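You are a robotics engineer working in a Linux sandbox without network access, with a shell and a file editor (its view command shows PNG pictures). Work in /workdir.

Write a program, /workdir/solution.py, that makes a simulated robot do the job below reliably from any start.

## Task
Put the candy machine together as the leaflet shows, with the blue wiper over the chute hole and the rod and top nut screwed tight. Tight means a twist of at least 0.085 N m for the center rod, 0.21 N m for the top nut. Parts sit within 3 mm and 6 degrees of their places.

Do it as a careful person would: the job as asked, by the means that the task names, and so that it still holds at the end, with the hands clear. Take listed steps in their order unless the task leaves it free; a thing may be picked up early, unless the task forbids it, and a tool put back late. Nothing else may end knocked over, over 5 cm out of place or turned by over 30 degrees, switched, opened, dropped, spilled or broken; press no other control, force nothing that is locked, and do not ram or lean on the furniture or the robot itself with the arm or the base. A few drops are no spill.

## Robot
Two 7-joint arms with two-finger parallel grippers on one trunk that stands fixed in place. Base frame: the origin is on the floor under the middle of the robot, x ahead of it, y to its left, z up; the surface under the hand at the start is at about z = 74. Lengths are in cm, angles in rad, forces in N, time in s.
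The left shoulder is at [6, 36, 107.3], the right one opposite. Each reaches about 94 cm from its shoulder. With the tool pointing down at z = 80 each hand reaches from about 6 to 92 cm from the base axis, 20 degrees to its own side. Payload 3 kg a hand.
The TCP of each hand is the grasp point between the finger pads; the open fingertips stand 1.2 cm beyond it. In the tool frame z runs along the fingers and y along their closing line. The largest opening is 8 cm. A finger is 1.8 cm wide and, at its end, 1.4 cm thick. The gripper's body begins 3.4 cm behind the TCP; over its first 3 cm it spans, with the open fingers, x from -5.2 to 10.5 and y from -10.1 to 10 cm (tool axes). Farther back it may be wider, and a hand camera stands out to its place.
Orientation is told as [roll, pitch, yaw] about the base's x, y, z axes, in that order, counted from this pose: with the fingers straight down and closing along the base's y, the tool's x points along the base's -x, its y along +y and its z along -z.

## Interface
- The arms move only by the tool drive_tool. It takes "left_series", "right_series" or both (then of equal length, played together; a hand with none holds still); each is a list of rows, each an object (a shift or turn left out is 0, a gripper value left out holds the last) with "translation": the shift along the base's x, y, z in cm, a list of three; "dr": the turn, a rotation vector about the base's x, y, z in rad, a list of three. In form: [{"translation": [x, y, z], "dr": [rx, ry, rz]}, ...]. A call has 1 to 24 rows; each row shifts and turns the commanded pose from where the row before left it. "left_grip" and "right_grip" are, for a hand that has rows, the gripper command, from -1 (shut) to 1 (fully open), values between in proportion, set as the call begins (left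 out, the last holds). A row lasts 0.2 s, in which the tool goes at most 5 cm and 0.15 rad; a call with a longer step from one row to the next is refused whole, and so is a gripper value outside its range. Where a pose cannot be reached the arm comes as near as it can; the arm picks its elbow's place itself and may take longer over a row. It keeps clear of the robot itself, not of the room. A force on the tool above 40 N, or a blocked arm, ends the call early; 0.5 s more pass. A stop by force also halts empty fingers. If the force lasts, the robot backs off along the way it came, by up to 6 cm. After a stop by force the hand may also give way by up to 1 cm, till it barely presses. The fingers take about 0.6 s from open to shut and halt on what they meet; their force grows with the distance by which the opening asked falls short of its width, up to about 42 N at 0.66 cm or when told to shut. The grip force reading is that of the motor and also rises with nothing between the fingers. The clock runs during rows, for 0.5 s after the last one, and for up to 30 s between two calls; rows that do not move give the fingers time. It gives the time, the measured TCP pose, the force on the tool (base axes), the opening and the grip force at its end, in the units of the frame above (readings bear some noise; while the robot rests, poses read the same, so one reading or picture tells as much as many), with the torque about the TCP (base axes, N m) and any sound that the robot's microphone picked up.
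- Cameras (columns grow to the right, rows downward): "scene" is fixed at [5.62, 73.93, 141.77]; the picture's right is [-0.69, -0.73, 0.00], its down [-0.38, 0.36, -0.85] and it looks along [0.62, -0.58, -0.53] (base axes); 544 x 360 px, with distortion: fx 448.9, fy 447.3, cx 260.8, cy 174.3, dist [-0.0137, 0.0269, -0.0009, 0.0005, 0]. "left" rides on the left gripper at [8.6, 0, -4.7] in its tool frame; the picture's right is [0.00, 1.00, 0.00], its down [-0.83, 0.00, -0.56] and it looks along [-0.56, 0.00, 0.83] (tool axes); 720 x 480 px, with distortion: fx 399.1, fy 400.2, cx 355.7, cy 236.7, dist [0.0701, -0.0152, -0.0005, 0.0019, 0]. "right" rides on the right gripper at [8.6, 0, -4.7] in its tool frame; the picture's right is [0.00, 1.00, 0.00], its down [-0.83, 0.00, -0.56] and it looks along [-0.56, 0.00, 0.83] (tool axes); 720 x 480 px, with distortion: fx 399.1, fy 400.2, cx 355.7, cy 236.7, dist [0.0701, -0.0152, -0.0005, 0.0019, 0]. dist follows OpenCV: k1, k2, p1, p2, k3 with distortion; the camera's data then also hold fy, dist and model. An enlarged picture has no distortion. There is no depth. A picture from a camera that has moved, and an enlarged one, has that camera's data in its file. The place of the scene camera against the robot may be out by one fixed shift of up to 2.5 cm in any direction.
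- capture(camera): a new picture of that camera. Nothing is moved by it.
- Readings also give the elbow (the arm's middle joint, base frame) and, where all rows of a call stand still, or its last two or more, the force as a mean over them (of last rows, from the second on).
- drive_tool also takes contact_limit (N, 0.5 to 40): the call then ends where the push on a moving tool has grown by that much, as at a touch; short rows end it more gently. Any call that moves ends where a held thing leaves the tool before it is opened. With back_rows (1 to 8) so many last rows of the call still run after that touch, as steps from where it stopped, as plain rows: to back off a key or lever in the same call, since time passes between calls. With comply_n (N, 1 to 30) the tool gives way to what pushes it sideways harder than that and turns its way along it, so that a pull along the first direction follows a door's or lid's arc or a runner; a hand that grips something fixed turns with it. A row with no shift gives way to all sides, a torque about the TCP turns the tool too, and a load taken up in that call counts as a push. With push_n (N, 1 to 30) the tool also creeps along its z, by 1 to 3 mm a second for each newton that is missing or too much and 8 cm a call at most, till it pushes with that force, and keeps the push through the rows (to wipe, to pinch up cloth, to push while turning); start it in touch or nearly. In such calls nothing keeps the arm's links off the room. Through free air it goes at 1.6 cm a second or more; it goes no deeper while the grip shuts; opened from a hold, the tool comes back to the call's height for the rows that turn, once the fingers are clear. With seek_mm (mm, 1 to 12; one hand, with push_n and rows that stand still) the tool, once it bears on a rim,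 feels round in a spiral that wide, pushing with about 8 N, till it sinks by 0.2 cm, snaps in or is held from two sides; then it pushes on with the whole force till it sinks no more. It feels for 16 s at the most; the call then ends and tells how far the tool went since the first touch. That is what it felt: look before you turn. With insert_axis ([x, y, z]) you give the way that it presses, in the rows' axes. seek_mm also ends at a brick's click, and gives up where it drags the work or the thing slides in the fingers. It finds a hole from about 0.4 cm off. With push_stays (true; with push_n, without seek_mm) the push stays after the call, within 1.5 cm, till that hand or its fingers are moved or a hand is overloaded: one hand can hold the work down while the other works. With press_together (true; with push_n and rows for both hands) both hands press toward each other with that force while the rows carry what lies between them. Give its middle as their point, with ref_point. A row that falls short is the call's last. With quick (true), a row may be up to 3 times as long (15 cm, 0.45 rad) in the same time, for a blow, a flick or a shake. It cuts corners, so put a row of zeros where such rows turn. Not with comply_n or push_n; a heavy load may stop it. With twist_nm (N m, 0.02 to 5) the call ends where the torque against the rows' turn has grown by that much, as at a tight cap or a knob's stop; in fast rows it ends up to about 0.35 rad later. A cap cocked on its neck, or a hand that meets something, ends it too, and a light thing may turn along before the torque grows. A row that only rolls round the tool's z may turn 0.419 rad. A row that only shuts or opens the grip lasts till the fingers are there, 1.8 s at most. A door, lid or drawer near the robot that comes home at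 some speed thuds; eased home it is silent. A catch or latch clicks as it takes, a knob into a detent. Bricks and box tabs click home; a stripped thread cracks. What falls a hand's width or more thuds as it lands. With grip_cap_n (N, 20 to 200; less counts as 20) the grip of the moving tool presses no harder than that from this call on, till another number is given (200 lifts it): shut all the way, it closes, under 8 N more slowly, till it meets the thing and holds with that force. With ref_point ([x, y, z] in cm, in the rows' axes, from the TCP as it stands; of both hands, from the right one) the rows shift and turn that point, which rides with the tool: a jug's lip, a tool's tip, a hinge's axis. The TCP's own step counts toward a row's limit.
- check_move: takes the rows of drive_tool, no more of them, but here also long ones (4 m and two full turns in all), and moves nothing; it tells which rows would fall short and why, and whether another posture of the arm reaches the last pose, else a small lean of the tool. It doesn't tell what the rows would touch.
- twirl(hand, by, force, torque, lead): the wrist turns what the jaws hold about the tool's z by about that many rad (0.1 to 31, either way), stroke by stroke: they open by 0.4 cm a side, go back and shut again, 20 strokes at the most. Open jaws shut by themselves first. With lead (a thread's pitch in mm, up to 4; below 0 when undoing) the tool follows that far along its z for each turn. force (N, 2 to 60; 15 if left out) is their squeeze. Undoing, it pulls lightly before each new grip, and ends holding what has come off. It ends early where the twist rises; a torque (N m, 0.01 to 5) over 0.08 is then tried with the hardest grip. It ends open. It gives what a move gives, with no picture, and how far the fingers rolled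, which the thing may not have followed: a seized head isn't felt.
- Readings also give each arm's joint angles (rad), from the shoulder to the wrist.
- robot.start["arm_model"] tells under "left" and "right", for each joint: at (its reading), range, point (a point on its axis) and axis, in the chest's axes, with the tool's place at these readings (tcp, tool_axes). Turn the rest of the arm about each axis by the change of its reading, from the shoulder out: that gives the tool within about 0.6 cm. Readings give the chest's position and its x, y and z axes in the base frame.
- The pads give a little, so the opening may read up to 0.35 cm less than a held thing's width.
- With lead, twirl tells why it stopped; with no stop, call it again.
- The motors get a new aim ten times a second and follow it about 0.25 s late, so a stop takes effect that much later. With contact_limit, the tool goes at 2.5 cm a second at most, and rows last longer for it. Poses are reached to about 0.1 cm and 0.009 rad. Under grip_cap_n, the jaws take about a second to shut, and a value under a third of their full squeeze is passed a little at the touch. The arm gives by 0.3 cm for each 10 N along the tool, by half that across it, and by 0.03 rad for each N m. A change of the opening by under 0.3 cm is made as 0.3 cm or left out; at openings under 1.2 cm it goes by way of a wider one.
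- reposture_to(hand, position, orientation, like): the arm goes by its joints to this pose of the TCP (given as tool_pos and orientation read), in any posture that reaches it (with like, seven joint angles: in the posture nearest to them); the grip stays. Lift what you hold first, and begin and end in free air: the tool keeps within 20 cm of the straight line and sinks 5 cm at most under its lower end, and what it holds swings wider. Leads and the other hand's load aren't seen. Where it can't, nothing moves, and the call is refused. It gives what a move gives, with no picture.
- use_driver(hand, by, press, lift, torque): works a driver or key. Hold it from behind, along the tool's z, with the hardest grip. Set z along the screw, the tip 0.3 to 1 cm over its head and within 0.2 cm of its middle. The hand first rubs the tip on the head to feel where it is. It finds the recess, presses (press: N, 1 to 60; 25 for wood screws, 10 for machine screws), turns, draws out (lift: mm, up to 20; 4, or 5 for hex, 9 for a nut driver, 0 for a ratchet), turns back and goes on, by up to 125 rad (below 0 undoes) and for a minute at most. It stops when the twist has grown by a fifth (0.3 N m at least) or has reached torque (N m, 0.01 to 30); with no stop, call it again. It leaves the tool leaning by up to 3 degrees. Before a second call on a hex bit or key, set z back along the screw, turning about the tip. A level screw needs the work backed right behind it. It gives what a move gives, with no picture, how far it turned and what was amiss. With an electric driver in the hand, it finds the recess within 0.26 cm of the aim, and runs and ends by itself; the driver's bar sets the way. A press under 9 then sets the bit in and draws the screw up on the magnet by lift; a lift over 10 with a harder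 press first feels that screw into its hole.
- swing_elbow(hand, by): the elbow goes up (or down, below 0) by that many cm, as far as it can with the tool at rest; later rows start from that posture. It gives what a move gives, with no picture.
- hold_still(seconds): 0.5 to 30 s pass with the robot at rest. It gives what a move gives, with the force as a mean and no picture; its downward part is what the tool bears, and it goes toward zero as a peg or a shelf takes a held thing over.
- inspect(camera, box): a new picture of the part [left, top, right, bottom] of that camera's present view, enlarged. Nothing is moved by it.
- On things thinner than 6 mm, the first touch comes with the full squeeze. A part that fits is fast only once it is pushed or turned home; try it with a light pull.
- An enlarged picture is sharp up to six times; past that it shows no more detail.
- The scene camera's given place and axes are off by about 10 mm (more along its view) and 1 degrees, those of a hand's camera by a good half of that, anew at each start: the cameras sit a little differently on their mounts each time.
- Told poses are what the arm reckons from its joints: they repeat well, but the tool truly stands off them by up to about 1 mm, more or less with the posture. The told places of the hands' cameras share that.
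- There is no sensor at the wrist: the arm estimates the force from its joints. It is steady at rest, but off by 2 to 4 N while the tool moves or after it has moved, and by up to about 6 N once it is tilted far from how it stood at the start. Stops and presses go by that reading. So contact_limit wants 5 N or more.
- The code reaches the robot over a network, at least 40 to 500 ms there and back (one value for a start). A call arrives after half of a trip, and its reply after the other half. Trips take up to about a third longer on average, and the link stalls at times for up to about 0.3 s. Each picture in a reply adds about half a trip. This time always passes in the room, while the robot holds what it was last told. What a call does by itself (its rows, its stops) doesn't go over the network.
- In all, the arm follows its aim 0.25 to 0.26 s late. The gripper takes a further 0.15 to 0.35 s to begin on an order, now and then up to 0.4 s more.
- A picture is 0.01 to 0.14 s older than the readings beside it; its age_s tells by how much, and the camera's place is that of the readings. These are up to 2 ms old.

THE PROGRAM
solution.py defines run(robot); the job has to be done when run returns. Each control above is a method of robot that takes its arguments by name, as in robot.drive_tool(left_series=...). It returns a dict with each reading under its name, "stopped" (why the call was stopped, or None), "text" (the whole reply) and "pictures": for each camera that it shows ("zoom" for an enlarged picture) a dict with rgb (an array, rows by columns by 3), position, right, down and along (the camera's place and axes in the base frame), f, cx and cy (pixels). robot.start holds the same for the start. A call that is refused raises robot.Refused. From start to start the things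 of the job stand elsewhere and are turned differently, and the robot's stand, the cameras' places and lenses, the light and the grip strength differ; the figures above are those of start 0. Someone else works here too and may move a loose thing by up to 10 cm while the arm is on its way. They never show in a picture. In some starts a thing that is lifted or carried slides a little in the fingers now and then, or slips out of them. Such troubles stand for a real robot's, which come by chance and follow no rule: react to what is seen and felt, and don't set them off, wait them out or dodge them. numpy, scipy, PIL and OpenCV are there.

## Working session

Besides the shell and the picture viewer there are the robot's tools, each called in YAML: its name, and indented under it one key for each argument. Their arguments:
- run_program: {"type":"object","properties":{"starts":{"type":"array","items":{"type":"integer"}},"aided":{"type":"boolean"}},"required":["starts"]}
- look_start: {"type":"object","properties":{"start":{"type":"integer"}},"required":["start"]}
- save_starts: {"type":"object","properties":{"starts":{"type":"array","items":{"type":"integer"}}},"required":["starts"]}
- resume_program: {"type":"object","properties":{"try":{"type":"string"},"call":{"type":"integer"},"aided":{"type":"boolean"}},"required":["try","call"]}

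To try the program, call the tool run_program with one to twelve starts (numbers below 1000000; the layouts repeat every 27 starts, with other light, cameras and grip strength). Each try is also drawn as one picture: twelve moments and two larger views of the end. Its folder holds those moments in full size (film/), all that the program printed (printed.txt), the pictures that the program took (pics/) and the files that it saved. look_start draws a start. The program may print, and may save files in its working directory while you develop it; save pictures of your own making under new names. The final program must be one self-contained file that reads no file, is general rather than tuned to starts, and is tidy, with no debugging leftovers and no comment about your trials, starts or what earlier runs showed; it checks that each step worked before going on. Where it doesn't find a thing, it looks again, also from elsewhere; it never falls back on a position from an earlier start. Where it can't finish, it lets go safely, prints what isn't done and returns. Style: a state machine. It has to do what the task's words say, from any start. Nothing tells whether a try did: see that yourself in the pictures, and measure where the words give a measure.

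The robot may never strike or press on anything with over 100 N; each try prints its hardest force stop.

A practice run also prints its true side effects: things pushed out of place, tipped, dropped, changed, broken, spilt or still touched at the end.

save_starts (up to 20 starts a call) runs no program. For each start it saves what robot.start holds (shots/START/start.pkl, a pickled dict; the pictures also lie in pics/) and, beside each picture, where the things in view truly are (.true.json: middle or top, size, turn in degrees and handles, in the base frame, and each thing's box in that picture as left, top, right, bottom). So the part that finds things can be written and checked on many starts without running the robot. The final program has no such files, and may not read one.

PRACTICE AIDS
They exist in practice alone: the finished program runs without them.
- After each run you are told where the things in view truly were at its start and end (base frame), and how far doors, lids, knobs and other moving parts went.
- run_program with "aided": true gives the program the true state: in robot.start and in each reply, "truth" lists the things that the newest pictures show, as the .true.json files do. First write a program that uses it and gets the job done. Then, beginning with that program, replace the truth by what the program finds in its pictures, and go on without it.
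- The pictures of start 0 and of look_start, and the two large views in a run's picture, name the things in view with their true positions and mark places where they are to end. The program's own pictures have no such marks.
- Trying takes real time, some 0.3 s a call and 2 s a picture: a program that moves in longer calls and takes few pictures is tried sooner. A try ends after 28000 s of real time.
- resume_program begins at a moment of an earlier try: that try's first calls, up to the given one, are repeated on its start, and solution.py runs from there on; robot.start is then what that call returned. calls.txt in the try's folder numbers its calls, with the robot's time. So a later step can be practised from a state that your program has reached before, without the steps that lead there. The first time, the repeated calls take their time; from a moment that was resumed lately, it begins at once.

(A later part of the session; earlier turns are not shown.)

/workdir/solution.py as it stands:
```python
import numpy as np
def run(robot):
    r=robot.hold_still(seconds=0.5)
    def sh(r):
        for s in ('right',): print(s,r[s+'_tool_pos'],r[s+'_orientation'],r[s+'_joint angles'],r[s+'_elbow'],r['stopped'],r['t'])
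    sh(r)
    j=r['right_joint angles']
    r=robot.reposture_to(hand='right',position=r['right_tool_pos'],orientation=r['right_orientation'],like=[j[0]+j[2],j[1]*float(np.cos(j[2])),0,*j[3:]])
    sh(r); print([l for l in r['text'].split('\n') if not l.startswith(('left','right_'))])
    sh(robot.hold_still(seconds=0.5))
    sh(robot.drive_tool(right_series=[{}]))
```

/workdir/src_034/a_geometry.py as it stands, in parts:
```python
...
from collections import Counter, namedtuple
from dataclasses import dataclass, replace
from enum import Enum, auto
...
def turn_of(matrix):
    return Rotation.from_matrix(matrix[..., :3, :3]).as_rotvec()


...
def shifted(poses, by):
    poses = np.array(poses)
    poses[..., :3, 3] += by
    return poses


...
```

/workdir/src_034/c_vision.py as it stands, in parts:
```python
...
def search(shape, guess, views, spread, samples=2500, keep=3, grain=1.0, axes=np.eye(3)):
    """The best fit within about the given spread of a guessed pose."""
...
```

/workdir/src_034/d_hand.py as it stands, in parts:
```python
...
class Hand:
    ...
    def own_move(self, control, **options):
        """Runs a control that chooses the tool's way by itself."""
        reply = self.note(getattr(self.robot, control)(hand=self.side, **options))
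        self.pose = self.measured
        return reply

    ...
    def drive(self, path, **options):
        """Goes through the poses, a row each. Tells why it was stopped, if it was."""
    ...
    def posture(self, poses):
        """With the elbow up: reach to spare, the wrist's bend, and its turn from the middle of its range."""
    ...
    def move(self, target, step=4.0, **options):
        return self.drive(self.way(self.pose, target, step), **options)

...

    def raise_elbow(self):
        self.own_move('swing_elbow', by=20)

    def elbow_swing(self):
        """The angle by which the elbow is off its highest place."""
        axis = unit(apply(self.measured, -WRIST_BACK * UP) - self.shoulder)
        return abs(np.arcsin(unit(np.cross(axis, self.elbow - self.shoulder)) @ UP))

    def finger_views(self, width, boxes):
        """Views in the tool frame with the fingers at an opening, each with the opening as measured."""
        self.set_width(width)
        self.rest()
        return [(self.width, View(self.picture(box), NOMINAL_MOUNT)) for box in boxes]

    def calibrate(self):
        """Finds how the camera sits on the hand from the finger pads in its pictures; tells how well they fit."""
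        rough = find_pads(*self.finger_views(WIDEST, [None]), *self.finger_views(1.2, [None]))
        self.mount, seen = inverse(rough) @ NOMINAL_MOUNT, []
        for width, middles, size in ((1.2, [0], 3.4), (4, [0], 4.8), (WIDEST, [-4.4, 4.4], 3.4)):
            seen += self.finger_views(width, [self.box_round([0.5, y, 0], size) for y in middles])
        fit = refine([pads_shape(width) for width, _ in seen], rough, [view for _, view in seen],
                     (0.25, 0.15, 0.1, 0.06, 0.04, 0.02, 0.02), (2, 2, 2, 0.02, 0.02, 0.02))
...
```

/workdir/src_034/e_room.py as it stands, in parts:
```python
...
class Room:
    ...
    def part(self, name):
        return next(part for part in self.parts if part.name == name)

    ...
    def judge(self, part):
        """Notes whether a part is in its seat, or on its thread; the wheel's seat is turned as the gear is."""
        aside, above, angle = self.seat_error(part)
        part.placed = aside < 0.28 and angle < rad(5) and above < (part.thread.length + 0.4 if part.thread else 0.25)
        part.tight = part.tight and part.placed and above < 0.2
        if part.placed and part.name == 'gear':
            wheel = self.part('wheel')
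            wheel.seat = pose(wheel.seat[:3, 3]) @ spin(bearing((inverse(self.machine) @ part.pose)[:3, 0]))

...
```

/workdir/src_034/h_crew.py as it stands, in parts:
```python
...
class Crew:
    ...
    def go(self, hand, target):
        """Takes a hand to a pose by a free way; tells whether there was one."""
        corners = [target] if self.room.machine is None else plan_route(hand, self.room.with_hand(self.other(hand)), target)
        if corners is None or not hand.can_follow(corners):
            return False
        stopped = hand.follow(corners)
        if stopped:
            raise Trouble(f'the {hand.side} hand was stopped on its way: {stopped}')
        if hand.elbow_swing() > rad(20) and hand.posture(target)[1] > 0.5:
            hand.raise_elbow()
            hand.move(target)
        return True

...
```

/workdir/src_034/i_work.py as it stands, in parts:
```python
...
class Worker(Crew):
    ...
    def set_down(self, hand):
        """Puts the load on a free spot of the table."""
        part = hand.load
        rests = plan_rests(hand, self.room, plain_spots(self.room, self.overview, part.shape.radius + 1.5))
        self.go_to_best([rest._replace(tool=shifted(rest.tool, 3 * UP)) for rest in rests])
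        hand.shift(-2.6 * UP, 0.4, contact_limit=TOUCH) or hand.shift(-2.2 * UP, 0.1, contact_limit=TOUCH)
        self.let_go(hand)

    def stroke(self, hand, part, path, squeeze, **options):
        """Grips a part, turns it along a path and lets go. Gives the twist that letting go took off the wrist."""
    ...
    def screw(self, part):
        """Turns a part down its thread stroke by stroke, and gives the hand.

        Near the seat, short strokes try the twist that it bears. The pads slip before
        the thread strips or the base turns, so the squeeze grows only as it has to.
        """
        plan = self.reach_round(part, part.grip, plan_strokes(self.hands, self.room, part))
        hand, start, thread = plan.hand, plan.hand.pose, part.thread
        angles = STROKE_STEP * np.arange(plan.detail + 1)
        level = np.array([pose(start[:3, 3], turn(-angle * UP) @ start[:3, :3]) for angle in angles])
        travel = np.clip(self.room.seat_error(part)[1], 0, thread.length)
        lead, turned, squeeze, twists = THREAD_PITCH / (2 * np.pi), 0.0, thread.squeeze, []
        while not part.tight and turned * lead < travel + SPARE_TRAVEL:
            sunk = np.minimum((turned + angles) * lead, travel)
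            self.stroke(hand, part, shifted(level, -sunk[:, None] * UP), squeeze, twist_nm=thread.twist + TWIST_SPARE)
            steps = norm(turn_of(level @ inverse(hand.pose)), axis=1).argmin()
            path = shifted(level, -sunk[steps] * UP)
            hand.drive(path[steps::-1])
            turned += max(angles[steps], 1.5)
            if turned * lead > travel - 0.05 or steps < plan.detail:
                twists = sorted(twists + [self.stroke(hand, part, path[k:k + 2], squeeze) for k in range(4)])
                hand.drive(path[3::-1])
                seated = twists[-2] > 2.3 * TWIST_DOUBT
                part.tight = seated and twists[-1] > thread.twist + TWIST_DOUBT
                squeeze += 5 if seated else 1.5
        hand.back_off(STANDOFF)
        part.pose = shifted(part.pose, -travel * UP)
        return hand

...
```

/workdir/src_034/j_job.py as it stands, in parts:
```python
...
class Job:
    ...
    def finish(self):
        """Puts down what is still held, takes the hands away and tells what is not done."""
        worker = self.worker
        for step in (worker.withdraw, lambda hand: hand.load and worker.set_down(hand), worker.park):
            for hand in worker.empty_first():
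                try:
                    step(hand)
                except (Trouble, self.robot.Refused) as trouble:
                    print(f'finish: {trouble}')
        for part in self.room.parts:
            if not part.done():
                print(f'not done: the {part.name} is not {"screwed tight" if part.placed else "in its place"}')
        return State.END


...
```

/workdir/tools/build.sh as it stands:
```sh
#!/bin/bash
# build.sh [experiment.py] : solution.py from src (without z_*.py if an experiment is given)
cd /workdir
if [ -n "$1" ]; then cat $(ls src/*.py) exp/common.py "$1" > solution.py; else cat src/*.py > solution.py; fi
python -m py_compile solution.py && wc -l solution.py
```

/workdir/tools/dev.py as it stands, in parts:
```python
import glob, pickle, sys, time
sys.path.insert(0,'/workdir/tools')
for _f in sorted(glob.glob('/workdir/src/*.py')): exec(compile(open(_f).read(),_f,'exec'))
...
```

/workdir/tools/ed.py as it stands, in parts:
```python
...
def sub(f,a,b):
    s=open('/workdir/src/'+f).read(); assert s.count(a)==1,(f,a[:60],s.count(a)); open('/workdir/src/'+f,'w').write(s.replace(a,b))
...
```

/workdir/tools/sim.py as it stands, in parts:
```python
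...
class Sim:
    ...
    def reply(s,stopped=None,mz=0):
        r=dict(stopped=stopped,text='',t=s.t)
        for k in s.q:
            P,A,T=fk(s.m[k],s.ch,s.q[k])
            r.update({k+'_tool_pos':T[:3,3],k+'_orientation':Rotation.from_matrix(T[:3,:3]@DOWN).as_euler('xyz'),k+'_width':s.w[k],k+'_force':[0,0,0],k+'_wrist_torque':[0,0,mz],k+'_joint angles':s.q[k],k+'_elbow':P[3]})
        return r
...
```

```bash
cd /workdir; sed -n '385,425p;456,478p;506,520p' runs/034_start323/log.txt | cut -c1-190 | grep -v "^  >"
```

```text
    l drive1 left_grip=-0.4 c368 t=732 at [74.04  5.21 94.02] w=2.35 g=0 F=[-0.7  0.5 -0.1] M=[ 0.02 -0.4   0.05] e=-11 off [ 0.04 -0.02  0.01]  
  TWIST rod 1 -0.01
    l drive1 left_grip=-1.0 grip_cap_n=22 c369 t=733 at [74.04  5.2  94.02] w=1.34 g=21 F=[-0.7  0.5 -0.1] M=[ 0.02 -0.37  0.07] e=-11 off [ 0.04 -0.03  0.01]  
    l drive1  c370 t=734 at [74.03  5.19 94.02] w=1.34 g=20 F=[-0.5  0.9 -0.8] M=[ 0.02 -0.38  0.05] e=-11 off [ 0.03 -0.04  0.01]  
    l drive1 left_grip=-0.4 c371 t=736 at [74.03  5.18 94.02] w=2.35 g=0 F=[-1.2  0.5 -0.7] M=[-0.02 -0.4   0.03] e=-11 off [ 0.03 -0.05  0.01]  
  TWIST rod 1 0.02
    l drive1 left_grip=-1.0 grip_cap_n=22 c372 t=738 at [74.03  5.19 94.02] w=1.34 g=21 F=[-1.1  0.5 -0.7] M=[-0.02 -0.42  0.04] e=-11 off [ 0.03 -0.04  0.01]  
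    l drive1  c373 t=738 at [74.03  5.19 94.02] w=1.34 g=21 F=[ 0.5 -1.5 -1.6] M=[ 0.06 -0.11 -0.02] e=-11 off [ 0.03 -0.04  0.01]  
    l drive1 left_grip=-0.4 c374 t=740 at [74.03  5.19 94.02] w=2.35 g=0 F=[ 0.8 -0.9 -1.9] M=[ 0.03 -0.13  0.  ] e=-11 off [ 0.03 -0.04  0.01]  
  TWIST rod 1 -0.02
    l drive1 left_grip=-1.0 grip_cap_n=22 c375 t=742 at [74.03  5.19 94.02] w=1.34 g=21 F=[ 0.8 -0.9 -1.8] M=[ 0.02 -0.14 -0.01] e=-11 off [ 0.03 -0.04  0.01]  
    l drive1  c376 t=743 at [74.03  5.18 94.02] w=1.34 g=20 F=[ 0.   0.  -0.6] M=[-0.13 -0.16 -0.06] e=-10 off [ 0.03 -0.05  0.01]  
    l drive1 left_grip=-0.4 c377 t=744 at [74.03  5.19 94.02] w=2.35 g=0 F=[ 0.2  0.2 -0.7] M=[-0.09 -0.16 -0.05] e=-10 off [ 0.03 -0.04  0.01]  
  TWIST rod 1 -0.01
    l drive4  c378 t=746 at [74.01  5.22 93.94] w=2.35 g=0 F=[ 0.  -1.4 -0.9] M=[ 0.17 -0.24  0.06] e=-11 off [ 0.01 -0.01 -0.07]  
    l drive1 left_grip=-1.0 grip_cap_n=23.5 c379 t=747 at [74.02  5.21 94.03] w=1.36 g=24 F=[-1.1 -1.2 -0.4] M=[ 0.2  -0.32  0.09] e=-11 off [ 0.02 -0.02  0.02]  
    l drive24 twist_nm=0.235 c380 t=753 at [73.94  5.19 93.99] w=1.36 g=25 F=[-0.7  0.5 -1.5] M=[ 0.   -0.19  0.09] e=-6 off [-0.06 -0.04  0.04]  
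    l drive1 left_grip=-0.4 c381 t=755 at [73.94  5.19 93.99] w=2.36 g=0 F=[ 0.3  0.5 -1.4] M=[ 0.   -0.17  0.02] e=-6 off [-0.06 -0.04  0.04]  
  TWIST rod 24 0.07
    l drive25  c383 t=761 at [73.97  5.18 93.99] w=2.36 g=0 F=[-0.9  0.3 -0.6] M=[ 0.02 -0.26 -0.03] e=-11 off [-0.03 -0.05  0.04]  
    l drive1 left_grip=-1.0 grip_cap_n=23.5 c384 t=763 at [73.95  5.2  93.93] w=1.39 g=24 F=[-1.3  0.  -0.2] M=[ 0.06 -0.28  0.03] e=-11 off [-0.05 -0.03 -0.02]  
    l drive1  c385 t=764 at [73.95  5.2  93.93] w=1.39 g=25 F=[ 0.1 -1.1 -1.6] M=[ 0.1  -0.21  0.16] e=-11 off [-0.05 -0.03 -0.02]  
    l drive1 left_grip=-0.4 c386 t=766 at [73.95  5.2  93.93] w=2.40 g=0 F=[ 0.1 -0.8 -1.9] M=[ 0.14 -0.25  0.12] e=-11 off [-0.05 -0.03 -0.02]  
  TWIST rod 1 0.04
    l drive1 left_grip=-1.0 grip_cap_n=23.5 c387 t=768 at [73.95  5.2  93.93] w=1.39 g=25 F=[ 0.1 -1.  -1.9] M=[ 0.12 -0.24  0.11] e=-11 off [-0.05 -0.03 -0.02]  
    l drive1  c388 t=769 at [73.94  5.2  93.93] w=1.39 g=25 F=[ 0.  -0.3 -0.5] M=[ 0.18 -0.17  0.15] e=-11 off [-0.06 -0.03 -0.02]  
    l drive1 left_grip=-0.4 c389 t=770 at [73.94  5.19 93.93] w=2.40 g=0 F=[ 0.  -1.2 -0.8] M=[ 0.16 -0.19 -0.01] e=-11 off [-0.06 -0.04 -0.02]  
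  TWIST rod 1 0.16
    l drive1 left_grip=-1.0 grip_cap_n=23.5 c390 t=772 at [73.95  5.2  93.93] w=1.39 g=24 F=[ 0.1 -1.1 -0.8] M=[ 0.17 -0.17 -0.02] e=-11 off [-0.05 -0.03 -0.02]  
    l drive1  c391 t=773 at [73.98  5.2  93.93] w=1.38 g=23 F=[ 0.6 -2.1 -1.1] M=[ 0.18 -0.16  0.07] e=-11 off [-0.02 -0.03 -0.02]  
    l drive1 left_grip=-0.4 c392 t=774 at [73.98  5.2  93.93] w=2.38 g=0 F=[ 0.3 -1.4 -1.2] M=[ 0.19 -0.14 -0.06] e=-11 off [-0.02 -0.03 -0.02]  
  TWIST rod 1 0.13
    l drive1 left_grip=-1.0 grip_cap_n=23.5 c393 t=776 at [73.98  5.2  93.93] w=1.38 g=23 F=[ 0.3 -1.4 -1.2] M=[ 0.17 -0.15 -0.08] e=-11 off [-0.02 -0.03 -0.02]  
    l drive1  c394 t=777 at [73.99  5.19 93.94] w=1.38 g=23 F=[-0.8 -0.6 -1.7] M=[ 0.04 -0.28  0.11] e=-10 off [-0.01 -0.04 -0.01]  
    l drive1 left_grip=-0.4 c395 t=779 at [73.99  5.18 93.93] w=2.36 g=0 F=[-0.7 -0.3 -1.7] M=[ 0.   -0.26  0.01] e=-10 off [-0.01 -0.05 -0.02]  
  TWIST rod 1 0.10
    l drive4  c396 t=780 at [74.03  5.24 93.94] w=2.36 g=0 F=[ 0.   0.7 -2.2] M=[-0.07 -0.1   0.02] e=-11 off [ 0.03  0.01 -0.01]  
    l drive6  c397 t=782 at [73.99  5.21 99.94] w=2.36 g=0 F=[-0.6  0.  -2.1] M=[ 0.04 -0.19  0.07] e=-11 off [-0.01 -0.02 -0.01]  
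== CHECK rod call 397 t=782
 > sight_seated rod
  search machine v[58] s=0.63 [73.96   5.201 74.038] lean 0.1@-141 yaw 180.0 d [-0.046  0.01  -0.004] r [ 0.  -0.1  1.1] (1.3s)
== SCREW rod call 423 t=822
 > screw rod
 > reach_round rod
    l drive1 left_grip=-0.19999999999999996 c424 t=828 at [ 70.66  13.45 115.71] w=3.37 g=0 F=[-0.7 -0.7 -1.3] M=[ 0.1  -0.3   0.03] e=-6 off [-0.02  0.02  0.02]  
    r drive1 right_grip=-0.19999999999999996 c425 t=829 at [ 58.99 -33.97 115.31] w=3.21 g=0 F=[-0.1 -2.1 -1. ] M=[ 0.3  -0.03 -0.06] e=-0 off [ 0.09 -0.01  0.01]  
    l drive12  c427 t=832 at [74.01  5.17 99.88] w=3.37 g=0 F=[-0.2  0.4  0.3] M=[ 0.04 -0.11  0.02] e=-11 off [ 0.01 -0.03  0.01]  
    l go True [74.   5.2 99.9] lean 0 yaw -0 off 0.03 swing 1 j=[ 0.4  0.7  0.   1.2 -0.   1.2  0.4]
  refine rod v[66] s=0.74 [73.935  5.199 86.027] lean 0.2@122 yaw -174.8 d [ 0.051 -0.019  0.061] r [-0.3 -1.   0. ] (0.2s)
    l drive9 contact_limit=7.0 c430 t=837 at [73.96  5.18 95.44] w=3.37 g=0 F=[-0.9 -0.4  0. ] M=[ 0.09 -0.3   0.02] e=-11 off [ 0.02 -0.04  0.01]  
    l drive3 contact_limit=7.0 c431 t=838 at [73.91  5.21 94.74] w=3.37 g=0 F=[ 0.5  0.2 -0.1] M=[-0.06 -0.23  0.06] e=-11 off [-0.   -0.04  0.01]  
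    l drive4 contact_limit=7.0 c432 t=840 at [73.93  5.24 94.3 ] w=3.37 g=0 F=[-0.3 -0.6  0.2] M=[ 0.05 -0.29  0.06] e=-11 off [ 0.01 -0.02  0.02]  
    l drive3 contact_limit=7.0 c433 t=841 at [73.92  5.25 93.94] w=3.37 g=0 F=[-0.5 -1.1  1.3] M=[ 0.1  -0.24  0.1 ] e=-11 off [0.01 0.   0.01]  
    l drive1 left_grip=-1.0 grip_cap_n=22 c434 t=844 at [73.92  5.21 93.94] w=1.36 g=21 F=[-0.2 -1.2  1.3] M=[ 0.07 -0.21  0.14] e=-11 off [ 0.01 -0.04  0.01]  
    l drive24 twist_nm=0.235 c435 t=851 at [73.88  5.2  94.  ] w=1.38 g=21 F=[-1.8 -2.2  1.1] M=[ 0.06 -0.39  0.16] e=-5 off [-0.03 -0.05  0.12]  
    l drive1 left_grip=-0.4 c436 t=852 at [73.89  5.26 93.91] w=2.36 g=0 F=[-0.7 -1.1 -1.2] M=[ 0.22 -0.33  0.13] e=-5 off [-0.02  0.01  0.03]  
  TWIST rod 24 0.03
    l drive25  c438 t=859 at [73.92  5.24 93.88] w=2.36 g=0 F=[-1.6 -1.  -0.5] M=[ 0.05 -0.43  0.11] e=-11 off [ 0.01 -0.01  0.  ]  
    l drive1 left_grip=-1.0 grip_cap_n=22 c439 t=861 at [73.91  5.19 93.89] w=1.36 g=20 F=[-1.3 -1.4 -0.2] M=[ 0.05 -0.38  0.13] e=-11 off [ 0.   -0.06  0.01]  
    l drive24 twist_nm=0.235 c440 t=868 at [73.95  4.9  93.99] w=1.39 g=22 F=[ 2.3 -6.3  0.7] M=[ 0.13 -0.13  0.3 ] e=-6 off [ 0.04 -0.35  0.17]  
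    l drive1 left_grip=-0.4 c441 t=871 at [73.95  4.86 93.97] w=2.40 g=0 F=[ 0.1  0.6 -1.3] M=[-0.11 -0.15  0.08] e=-6 off [ 0.04 -0.39  0.15]  
!! TROUBLE the rod has moved between the fingers
== RECOVER rod call 441 t=871
 > withdraw
== SCREW rod call 467 t=914
 > screw rod
 > reach_round rod
    l drive1 left_grip=-0.19999999999999996 c468 t=922 at [ 58.96  34.36 115.18] w=3.40 g=0 F=[ 0.3 -1.6 -1.6] M=[ 0.17 -0.12  0.01] e=-1 off [-0.04  0.36 -0.12]  
    r drive1 right_grip=-0.19999999999999996 c469 t=923 at [ 65.66  -3.77 113.13] w=3.21 g=0 F=[-0.4 -0.9 -3. ] M=[ 0.08 -0.23  0.1 ] e=-7 off [ 0.03 -0.   -0.01]  
    r drive9  c471 t=927 at [ 59.01 -34.05 115.31] w=3.21 g=0 F=[ 0.2 -1.3 -1.4] M=[ 0.19  0.   -0.02] e=-0 off [ 0.01 -0.05  0.01]  
    r go True [ 59.  -34.  115.3] lean 6 yaw 25 off 0.05 swing 0 j=[ 0.  -0.   0.   1.9 -0.   1.4 -0.4]
    l drive11  c473 t=930 at [73.81  5.27 99.76] w=3.09 g=0 F=[-1.2 -0.3 -0.7] M=[ 0.08 -0.28  0.04] e=-8 off [-0.06  0.38 -0.17]  
    l go True [73.9  4.9 99.9] lean 0 yaw -0 off 0.42 swing 13 j=[ 0.2  0.7  0.3  1.2 -0.2  1.2  0.5]
  refine rod v[72] s=0.77 [73.798  4.865 86.04 ] lean 0.3@133 yaw 171.1 d [-0.053 -0.044  0.009] r [-0.3 -0.3 -0. ] (0.2s)
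    l drive9 contact_limit=7.0 c476 t=935 at [73.78  5.28 95.24] w=3.09 g=0 F=[-1.1 -0.5  1.8] M=[ 0.03 -0.39  0.05] e=-8 off [-0.02  0.39 -0.2 ]  
    l drive4 contact_limit=7.0 c477 t=937 at [73.76  4.95 94.58] w=3.09 g=0 F=[-1.6  1.  -0.1] M=[-0.06 -0.33  0.03] e=-8 off [-0.04  0.37 -0.16]  
    l drive4 contact_limit=7.0 c478 t=939 at [73.76  4.93 94.14] w=3.09 g=0 F=[-0.9  0.7  0.1] M=[-0.12 -0.3   0.1 ] e=-8 off [-0.06  0.4  -0.15]  
    l drive3 contact_limit=7.0 c479 t=940 at [73.78  4.85 93.74] w=3.09 g=0 F=[-1.1  0.5 -0.3] M=[-0.06 -0.25  0.04] e=-8 off [-0.05  0.35 -0.2 ]  
    l drive1 left_grip=-1.0 grip_cap_n=22 c480 t=942 at [73.78  4.87 93.77] w=1.36 g=21 F=[-0.6  0.2 -0.3] M=[-0.02 -0.17  0.03] e=-8 off [-0.05  0.37 -0.17]  
```

```bash
cd /workdir; cat runs/033_start305/printed.txt runs/033_start310/printed.txt; python - <<'EOF'
import glob,re,numpy as np
o=[]
for f in glob.glob('/workdir/runs/03[124]_start*/log.txt'):
    for l in open(f):
        m=re.search(r'go True .* off ([\d.]+) swing',l)
        if m: o.append((float(m[1]),f.split('/')[-2]))
print(np.histogram([x[0] for x in o],[0,.05,.1,.15,.2,.25,.3,.4,.6,5]))
import collections; print(collections.Counter(b for a,b in o if a>.2))
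for s in (305,310):
    L=[l.split() for l in open(f'/workdir/runs/033_start{s}/calls.txt')]
    t=np.array([float(l[1]) for l in L]); d=np.diff(t,prepend=0)
    out=''
    for l,x in zip(L,d):
        k={'drive_tool':'D','hold_still':'','inspect':'i','capture':'C','check_move':'?','swing_elbow':'S'}[l[3]]
        if int(l[0])%50==0: out+=f'\n[{l[0]}]'
        if int(l[0])>130: out+=k+(f'{x:.1f} ' if k=='D' else '')
    print(s,out)
EOF
```

```text
pick: the nut is no longer where it was
(array([ 898, 2037,  514,   43,    3,    0,    2,    3,    0]), array([0.  , 0.05, 0.1 , 0.15, 0.2 , 0.25, 0.3 , 0.4 , 0.6 , 5.  ]))
Counter({'034_start323': 5, '032_start208': 2, '031_start5032': 1})
305 
[50]
[100]i?D2.7 iD9.3 ?D3.9 iD2.9 D1.3 D1.3 D1.5 D1.5 D1.7 D1.5 
[150]i?D5.0 D0.9 iiiD4.7 D1.2 D1.6 D1.4 D2.3 D3.7 D3.4 D1.1 D2.1 iiiD3.6 ?D3.3 iD3.0 D1.3 D1.2 D1.5 D1.9 D1.7 D1.5 i?D2.6 SD0.9 D0.9 iii
[200]D5.8 D1.3 D1.3 D1.2 D2.3 D1.8 D3.2 D1.3 D2.0 iiiD3.4 ?D5.6 D4.0 iD2.7 D1.3 D1.6 D1.3 D1.8 D1.7 D1.5 i?D5.5 D4.5 SD0.9 D0.9 iiiD5.7 D1.3 D1.3 D1.3 D2.3 D1.5 D3.0 D1.3 
[250]D2.1 iiiD2.5 ?D5.1 iD2.7 D1.5 D1.5 D1.5 D1.5 D2.4 D1.5 i?D5.3 D0.9 iiiD4.4 D1.3 D1.5 D1.3 D2.3 D2.8 D1.1 D1.9 iiiD2.6 D1.1 ?D5.5 D1.3 ?
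[300]D3.0 iD2.7 D1.3 D1.5 D1.5 D1.7 D6.7 D1.1 D4.4 D1.5 D4.3 D1.5 D4.5 D1.5 D5.1 D1.7 D4.8 D1.4 D4.5 D1.3 D4.4 D1.5 D6.7 D1.3 D4.5 D1.3 D6.3 D1.3 D4.5 D1.4 D2.4 D1.4 D1.8 D1.2 D0.9 D1.3 D1.5 D0.9 D1.3 D1.5 D0.8 D1.8 D1.4 D0.9 D1.1 D1.5 D1.3 D6.3 
[350]D1.1 D4.5 D1.3 D4.7 D1.1 D4.5 D1.4 D5.6 D1.3 D3.8 D1.4 D0.9 D1.3 D1.5 D0.9 D1.3 D1.5 D0.9 D1.3 D1.5 D0.9 D1.3 D1.5 D1.5 D4.6 D1.3 D4.7 D1.5 D4.3 D1.3 D4.5 D1.3 D4.3 D1.3 D4.5 D1.4 D4.3 D1.3 D4.6 D1.5 D6.3 D1.1 D4.5 D1.5 D0.9 D1.1 D1.5 D0.9 D1.3 D1.3 
[400]D1.0 D1.3 D1.5 D0.8 D1.3 D1.5 D1.5 D5.1 D1.1 D4.5 D1.4 D0.9 D1.1 D1.5 D0.9 D1.3 D1.5 D0.9 D1.3 D1.5 D0.8 D1.3 D1.5 D1.9 iiiD6.3 ?D4.9 iD3.0 D1.3 D1.5 D1.3 D1.5 D1.7 D1.5 i?D5.5 D0.9 D1.0 i
[450]iiD8.7 D1.2 iiiD3.9 D1.3 D1.3 D1.2 D2.3 D3.6 D1.3 D1.9 iiiD3.3 ?D5.5 D1.3 iD2.7 D1.3 D1.3 D1.3 D1.7 D1.8 D1.6 i?D3.1 D0.9 iii
[500]D3.1 D1.4 D1.3 D1.2 D2.4 D2.2 D3.1 D1.1 D2.1 iiiD2.3 ?D3.1 ?D4.7 iD2.6 D1.3 D1.4 D1.4 D1.8 D1.7 D1.5 i?D3.9 SD0.9 D0.9 iiiD3.1 D1.3 D1.4 D1.4 D2.2 D3.4 D1.1 D1.9 
[550]iiiD2.4 D1.3 ?D5.5 D1.3 ?D3.0 iD2.9 D1.3 D1.5 D1.3 D1.8 D4.9 D1.4 D3.5 D1.3 D3.3 D1.3 D3.6 D1.3 D3.2 D1.3 D3.5 D1.5 D3.3 D1.5 D3.5 D1.5 D4.5 D1.3 D3.6 D1.3 D3.3 D1.1 D3.5 D1.3 D3.2 D1.1 D3.5 D1.2 D3.8 D1.1 
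[600]D3.5 D1.3 D3.7 D1.3 D3.5 D1.3 D5.6 D1.9 D3.5 D1.3 D3.3 D1.1 D3.5 D1.3 D3.3 D1.3 D3.5 D1.3 D3.2 D1.3 D3.5 D1.3 D3.3 D1.2 D3.5 D1.2 D4.5 D1.1 D3.5 D1.1 D3.3 D1.3 D3.5 D1.2 D3.3 D1.1 D3.5 D1.3 D4.1 D1.1 D3.6 D1.3 D3.3 D1.3 D3.5 D1.5 D0.9 D1.3 D1.3 D0.9 
[650]D1.4 D1.4 D1.0 D1.2 D1.3 D0.9 D1.3 D1.5 D1.3 D3.3 D1.3 D3.5 D1.3 D0.9 D1.5 D1.1 D0.9 D1.1 D1.1 D0.9 D1.3 D1.3 D0.8 D1.3 D1.5 D1.3 D4.5 D1.3 D3.6 D1.3 D0.9 D1.3 D1.2 D1.0 D1.0 D1.3 D1.0 D1.2 D1.3 D0.9 D1.1 D1.5 D1.9 iiiD6.7 
[700]?D3.9 SD2.2 iD3.0 D1.3 D1.5 D1.5 D1.7 D1.7 D1.6 i?D5.6 D1.1 SD0.9 D1.0 iiiD6.2 D1.3 D1.3 D1.5 D1.9 D2.3 D1.3 D1.8 iiiD2.9 D3.1 ?D3.7 
310 
[50]
[100]i?D1.7 i?D2.7 iD10.6 ?D2.8 ?D4.0 iD2.8 D1.3 
[150]D1.5 D1.3 D1.3 D1.7 D1.5 i?D2.8 D0.9 iiiD5.0 D1.3 D1.3 D1.3 D2.2 D3.8 D3.4 D1.3 D2.1 iiiD3.6 ?D3.0 ?D5.1 iD2.9 D1.3 D1.5 D1.3 D1.3 D1.7 D1.4 i?D5.5 D4.5 
[200]SD0.9 D0.8 iiiD5.4 D1.3 D1.5 D1.3 D2.3 D1.7 D3.5 D1.3 D2.0 iiiD3.3 ?D5.4 ?D5.6 D1.5 SD0.9 iD2.9 D1.3 D1.5 D1.3 D1.8 D1.7 D1.5 i?D3.7 D0.9 ii
[250]iD5.3 D1.3 D1.5 D1.3 D2.3 D1.4 D3.2 D1.3 D1.9 iiiD2.7 ?D4.3 ?D3.7 iD2.6 D1.3 D1.3 D1.3 D1.3 D2.5 D1.5 i?D4.5 SD0.9 D0.8 iiiD3.5 D1.2 D1.5 D1.3 D2.3 D3.6 
[300]D1.1 D2.1 iiiD2.1 ?D5.5 D1.0 ?D2.8 iD3.0 D1.3 D1.3 D1.3 D1.8 D5.5 D1.5 D5.6 D0.9 D1.5 D3.0 D1.3 D2.3 D1.5 D0.9 D1.3 D1.5 D0.9 D1.3 D1.7 D0.9 D1.1 D1.7 D0.9 D1.1 D1.5 D1.9 D5.5 D1.3 D5.7 D0.8 D1.8 D5.5 D1.3 
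[350]D5.5 D0.9 D1.4 D5.2 D1.1 D4.1 D1.7 D0.9 D1.3 D1.5 D0.9 D1.3 D1.5 D0.9 D1.1 D1.5 D0.9 D1.3 D1.5 D1.3 D7.9 D1.2 D5.5 D0.9 D1.4 D5.5 D1.3 D5.5 D0.9 D1.5 D5.5 D1.2 D5.6 D0.9 D1.7 D3.6 D1.3 D2.7 D1.3 D0.9 D1.3 D1.5 D0.9 D1.3 D1.5 D0.9 D1.2 D1.5 D0.9 D1.3 
[400]D1.5 D1.5 D6.3 D1.7 D5.5 D0.9 D1.3 D3.0 D1.3 D2.7 D1.7 D0.9 D1.3 D1.5 D0.9 D1.3 D2.0 D0.9 D1.3 D1.5 D0.8 D1.3 D1.5 D2.2 D1.4 D1.1 D1.3 D2.6 D1.0 D1.3 D2.4 D0.9 D1.0 D2.2 D0.9 D1.3 D2.0 D0.9 D1.2 D1.4 D1.5 D6.7 D1.5 D5.5 D0.9 D1.5 D0.9 D1.3 D1.3 D0.9 
[450]D1.2 D1.5 D0.9 D1.3 D1.5 D0.9 D1.3 D1.5 D1.5 D4.9 D1.1 D3.6 D1.5 D0.9 D1.3 D1.4 D0.9 D1.4 D1.5 D0.9 D1.2 D2.3 D0.9 D2.0 D1.6 D2.1 iiiD6.5 ?D4.7 SD1.1 SD1.2 SD1.1 SD1.1 iD2.9 D1.3 D1.5 D1.2 D2.2 
[500]D1.7 D1.7 i?SD1.1 SD1.1 SD1.1 SD1.1 SD2.7 D0.9 iiiD8.4 D1.1 iiiD3.8 D1.3 D1.5 D1.3 D2.3 D2.7 D1.1 D2.1 iiiD3.3 ?D4.5 iD2.7 
[550]D1.3 D1.3 D1.3 D2.3 D1.7 D1.5 i?D5.5 D1.2 SD0.9 D0.9 iiiD4.0 D1.3 D1.5 D1.3 D2.3 D2.1 D3.3 D1.1 D1.9 iiiD2.6 ?D5.5 D1.1 ?D4.7 i?D4.7 ?D2.0 C
[600]i?D3.1 i?D2.5 ?D2.5 C?D3.1 C?D1.6 i?D2.7 iD21.3 ?D4.5 iD2.7 D1.3 D1.3 D1.3 D1.4 D1.7 D1.5 i?D5.5 D5.5 SD0.9 D0.9 iiiD2.9 
[650]D1.2 D1.5 D1.3 D2.1 D3.4 D1.3 D1.8 iiiD2.3 ?D5.5 D1.3 ?D2.8 iD2.8 D1.3 D1.5 D1.3 D1.7 D8.7 D1.5 D5.5 D0.9 D2.4 D6.3 D1.3 D5.6 D0.8 D2.1 D6.3 D1.5 D4.1 D2.3 D0.9 D1.0 D1.7 D0.9 D1.3 D1.5 D0.9 D1.3 D1.5 D0.9 
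[700]D1.3 D1.5 D1.5 D6.0 D1.0 D5.6 D0.9 D1.3 D5.5 D1.7 D5.5 D1.0 D1.3 D6.7 D1.5 D5.5 D0.9 D1.5 D5.9 D1.5 D5.6 D1.0 D1.5 D5.5 D1.5 D5.5 D0.9 D1.5 D6.2 D1.3 D5.5 D0.9 D1.5 D6.7 D1.1 D5.5 D1.0 D1.5 D5.5 D1.5 D5.7 D0.9 D1.5 D0.9 D1.3 D1.5 D0.9 D1.3 D1.5 D0.9 
[750]D1.1 D1.6 D0.9 D1.5 D1.5 D1.3 D3.5 D1.3 D3.5 D1.5 D1.0 D1.4 D1.3 D0.8 D1.3 D1.5 D0.9 D1.1 D1.5 D0.9 D1.1 D1.5 D2.1 iiiD7.6 ?D4.3 SD1.3 iD2.7 D1.3 D1.5 D1.5 D2.3 D1.7 D1.5 i?D5.6 SD0.9 D0.9 
[800]iiiD6.3 D1.3 D1.3 D1.2 D1.9 D2.5 D1.3 D1.9 iii?D3.5 
```

```bash
cd /workdir; cat tools/ed.py | head -30; python - <<'EOF'
import sys; sys.path.insert(0,'/workdir/tools'); from ed import *
sub('d_hand','''    def raise_elbow(self):
        self.own_move('swing_elbow', by=20)
''','''    def raise_elbow(self):
        self.own_move('swing_elbow', by=20)
        self.unwind()

    def unwind(self):
        """With the upper arm upright, the first and third joints can wind up against each other; this undoes that."""
        first, second, third, *others = self.joints.tolist()
        if abs(third) > 0.5 and abs(second) < 0.15:
            with suppress(self.robot.Refused):
                self.own_move('reposture_to', like=[first + third, float(second * np.cos(third)), 0.0, *others],
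                              position=self.reply[self.side + '_tool_pos'], orientation=self.reply[self.side + '_orientation'])

    def settle(self, target):
        """In free air, brings the arm back to its usual posture, and the tool back to its target."""
        if self.elbow_swing() > rad(20) and self.posture(target)[1] > 0.5:
            self.raise_elbow()
        self.unwind()
        if self.pose is self.measured or norm((self.measured - self.pose)[:3, 3]) > 0.2:
            self.pose = self.measured
            self.move(target)
''')
sub('a_geometry','from dataclasses','from contextlib import suppress\nfrom dataclasses')
sub('h_crew','''        if hand.elbow_swing() > rad(20) and hand.posture(target)[1] > 0.5:
            hand.raise_elbow()
            hand.move(target)
''','''        hand.settle(target)
''')
sub('e_room','part.placed and above < 0.2','part.placed and above < 0.35')
sub('i_work','''        while not part.tight and turned * lead < travel + SPARE_TRAVEL:
            sunk = np.minimum((turned + angles) * lead, travel)
            self.stroke(hand, part, shifted(level, -sunk[:, None] * UP), squeeze, twist_nm=thread.twist + TWIST_SPARE)
            steps = norm(turn_of(level @ inverse(hand.pose)), axis=1).argmin()
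            path = shifted(level, -sunk[steps] * UP)
            hand.drive(path[steps::-1])
            turned += max(angles[steps], 1.5)
            if turned * lead > travel - 0.05 or steps < plan.detail:
                twists = sorted(twists + [self.stroke(hand, part, path[k:k + 2], squeeze) for k in range(4)])
                hand.drive(path[3::-1])
                seated = twists[-2] > 2.3 * TWIST_DOUBT
                part.tight = seated and twists[-1] > thread.twist + TWIST_DOUBT
                squeeze += 5 if seated else 1.5
''','''        path, near = level, travel < 0.25
        while turned * lead < travel + SPARE_TRAVEL:
            if near:
                twists = sorted(twists + [self.stroke(hand, part, path[k:k + 2], squeeze) for k in range(4)])
                hand.drive(path[3::-1])
                seated = twists[-2] > 2.3 * TWIST_DOUBT
                part.tight = seated and twists[-1] > thread.twist + TWIST_DOUBT
                squeeze += 5 if seated else 1.5
            if part.tight:
                break
            sunk = np.minimum((turned + angles) * lead, travel)
            self.stroke(hand, part, shifted(level, -sunk[:, None] * UP), squeeze, twist_nm=thread.twist + TWIST_SPARE)
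            steps = norm(turn_of(level @ inverse(hand.pose)), axis=1).argmin()
            path = shifted(level, -sunk[steps] * UP)
            hand.drive(path[steps::-1])
            turned += max(angles[steps], 1.5)
            near = turned * lead > travel - 0.05 or steps < plan.detail
''')
sub('j_job','''        for step in (worker.withdraw, lambda hand: hand.load and worker.set_down(hand), worker.park):
''','''        for step in 2 * [worker.withdraw, lambda hand: hand.load and worker.set_down(hand)] + [worker.park]:
''')
EOF
tools/build.sh; ls runs/032_start203/*.state runs/032_start200/*.state runs/032_start210/*.state runs/032_start211/*.state runs/032_start208/*.state | sed 's/runs.032_start//' | tr '\n' ' ' | sed 's/.state//g' | cut -c1-5000
```

```text
import re
def sub(f,a,b):
    s=open('/workdir/src/'+f).read(); assert s.count(a)==1,(f,a[:60],s.count(a)); open('/workdir/src/'+f,'w').write(s.replace(a,b))
def subfn(f,name,new):
    """replaces a function or method (indent taken from new)"""
    s=open('/workdir/src/'+f).read(); new=new.strip('\n'); L=s.split('\n')
    idx=[i for i,l in enumerate(L) if re.match(r'\s*def %s\('%name,l)]; assert len(idx)==1,(name,idx)
    i=idx[0]; ind=len(L[i])-len(L[i].lstrip()); j=i+1
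    while j<len(L) and (not L[j].strip() or len(L[j])-len(L[j].lstrip())>ind): j+=1
    while not L[j-1].strip(): j-=1
    open('/workdir/src/'+f,'w').write('\n'.join(L[:i]+new.split('\n')+L[j:]))
2312 solution.py
200/s0000_prepare_ 200/s0036_survey_ 200/s0140_choose_ 200/s0140_pick_gear 200/s0156_fit_gear 200/s0161_recover_gear 200/s0163_locate_gear 200/s0175_find_gear 200/s0213_bring_out_gear 200/s0213_choose_gear 200/s0213_locate_gear 200/s0213_pick_gear 200/s0213_recover_gear 200/s0225_find_gear 200/s0243_bring_out_gear 200/s0243_choose_gear 200/s0243_locate_gear 200/s0243_pick_gear 200/s0243_recover_gear 200/s0255_find_gear 200/s0275_bring_out_gear 200/s0275_choose_gear 200/s0275_locate_gear 200/s0275_pick_gear 200/s0275_recover_gear 200/s0287_find_gear 200/s0305_bring_out_gear 200/s0305_choose_gear 200/s0305_locate_gear 200/s0305_pick_gear 200/s0305_recover_gear 200/s0317_find_gear 200/s0337_bring_out_gear 200/s0337_choose_gear 200/s0337_locate_gear 200/s0337_pick_gear 200/s0337_recover_gear 200/s0349_find_gear 200/s0367_bring_out_gear 200/s0367_choose_gear 200/s0367_finish_gear 200/s0367_pick_gear 200/start 203/s0000_prepare_ 203/s0036_survey_ 203/s0140_choose_ 203/s0140_pick_gear 203/s0148_locate_gear 203/s0148_recover_gear 203/s0162_find_gear 203/s0184_choose_gear 203/s0184_pick_gear 203/s0202_fit_gear 203/s0207_recover_gear 203/s0209_locate_gear 203/s0223_find_gear 203/s0321_locate_gear 203/s0321_recover_gear 203/s0333_find_gear 203/s0423_locate_gear 203/s0423_recover_gear 203/s0435_find_gear 203/s0525_locate_gear 203/s0525_recover_gear 203/s0537_find_gear 203/s0627_locate_gear 203/s0627_recover_gear 203/s0639_find_gear 203/s0731_finish_gear 203/start 208/s0000_prepare_ 208/s0036_survey_ 208/s0142_choose_ 208/s0142_pick_gear 208/s0158_fit_gear 208/s0163_recover_gear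 208/s0165_locate_gear 208/s0177_find_gear 208/s0185_choose_gear 208/s0185_pick_wheel 208/s0202_fit_wheel 208/s0217_recover_wheel 208/s0219_locate_wheel 208/s0231_find_wheel 208/s0241_choose_wheel 208/s0241_pick_wiper 208/s0251_recover_wiper 208/s0253_locate_wiper 208/s0265_find_wiper 208/s0283_choose_wiper 208/s0283_pick_wiper 208/s0297_fit_wiper 208/s0301_recover_wiper 208/s0303_locate_wiper 208/s0315_find_wiper 208/s0337_choose_wiper 208/s0337_pick_wiper 208/s0351_fit_wiper 208/s0369_check_wiper 208/s0375_choose_wiper 208/s0375_pick_rod 208/s0389_fit_rod 208/s0408_check_rod 208/s0414_choose_rod 208/s0414_screw_rod 208/s0513_check_rod 208/s0519_choose_rod 208/s0519_pick_globe 208/s0533_fit_globe 208/s0538_recover_globe 208/s0540_locate_globe 208/s0554_find_globe 208/s0735_locate_globe 208/s0735_recover_globe 208/s0747_find_globe 208/s0921_locate_globe 208/s0921_recover_globe 208/s0933_find_globe 208/s1107_locate_globe 208/s1107_recover_globe 208/s1119_find_globe 208/s1297_locate_globe 208/s1297_recover_globe 208/s1309_find_globe 208/s1495_locate_globe 208/s1495_recover_globe 208/s1507_find_globe 208/s1685_finish_globe 208/start 210/s0000_prepare_ 210/s0036_survey_ 210/s0142_choose_ 210/s0142_pick_gear 210/s0159_fit_gear 210/s0164_recover_gear 210/s0166_locate_gear 210/s0176_find_gear 210/s0206_bring_out_gear 210/s0206_choose_gear 210/s0206_pick_gear 210/s0220_pass_over_gear 210/s0223_recover_gear 210/s0225_locate_gear 210/s0235_find_gear 210/s0311_bring_out_gear 210/s0311_choose_gear 210/s0311_pick_gear 210/s0325_pass_over_gear 210/s0344_fit_gear 210/s0366_check_gear 210/s0372_choose_gear 210/s0372_pick_wheel 210/s0380_locate_wheel 210/s0380_recover_wheel 210/s0396_find_wheel 210/s0418_choose_wheel 210/s0418_pick_wheel 210/s0435_fit_wheel 210/s0448_recover_wheel 210/s0450_locate_wheel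 210/s0460_find_wheel 210/s0468_choose_wheel 210/s0468_pick_wiper 210/s0483_recover_wiper 210/s0485_locate_wiper 210/s0498_find_wiper 210/s0522_choose_wiper 210/s0522_pick_wiper 210/s0536_fit_wiper 210/s0541_recover_wiper 210/s0543_locate_wiper 210/s0555_find_wiper 210/s0573_bring_out_wiper 210/s0573_choose_wiper 210/s0573_locate_wiper 210/s0573_pick_wiper 210/s0573_recover_wiper 210/s0585_find_wiper 210/s0605_bring_out_wiper 210/s0605_choose_wiper 210/s0605_locate_wiper 210/s0605_pick_wiper 210/s0605_recover_wiper 210/s0617_find_wiper 210/s0635_bring_out_wiper 210/s0635_choose_wiper 210/s0635_locate_wiper 210/s0635_pick_wiper 210/s0635_recover_wiper 210/s0647_find_wiper 210/s0665_bring_out_wiper 210/s0665_choose_wiper 210/s0665_locate_wiper 210/s0665_pick_wiper 210/s0665_recover_wiper 210/s0677_find_wiper 210/s0695_bring_out_wiper 210/s0695_choose_wiper 210/s0695_finish_wiper 210/s0695_pick_wiper 210/start 211/s0000_prepare_ 211/s0036_survey_ 211/s0140_choose_ 211/s0140_pick_gear 211/s0155_fit_gear 211/s0160_recover_gear 211/s0162_locate_gear 211/s0176_find_gear 211/s0208_bring_out_gear 211/s0208_choose_gear 211/s0208_pick_gear 211/s0224_pass_over_gear 211/s0244_fit_gear 211/s0266_check_gear 211/s0272_choose_gear 211/s0272_pick_wheel 211/s0287_fit_wheel 211/s0292_recover_wheel 211/s0294_locate_wheel 211/s0308_find_wheel 211/s0336_bring_out_wheel 211/s0336_choose_wheel 211/s0336_locate_wheel 211/s0336_pick_wheel 211/s0336_recover_wheel 211/s0350_find_wheel 211/s0366_bring_out_wheel 211/s0366_choose_wheel 211/s0366_locate_wheel 211/s0366_pick_wheel 211/s0366_recoverTraceback (most recent call last):
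  File "<stdin>", line 2, in <module>
  File "/workdir/tools/ed.py", line 3, in sub
    s=open('/workdir/src/'+f).read(); assert s.count(a)==1,(f,a[:60],s.count(a)); open('/workdir/src/'+f,'w').write(s.replace(a,b))
      ~~~~^^^^^^^^^^^^^^^^^^^
FileNotFoundError: [Errno 2] No such file or directory: '/workdir/src/d_hand'
```

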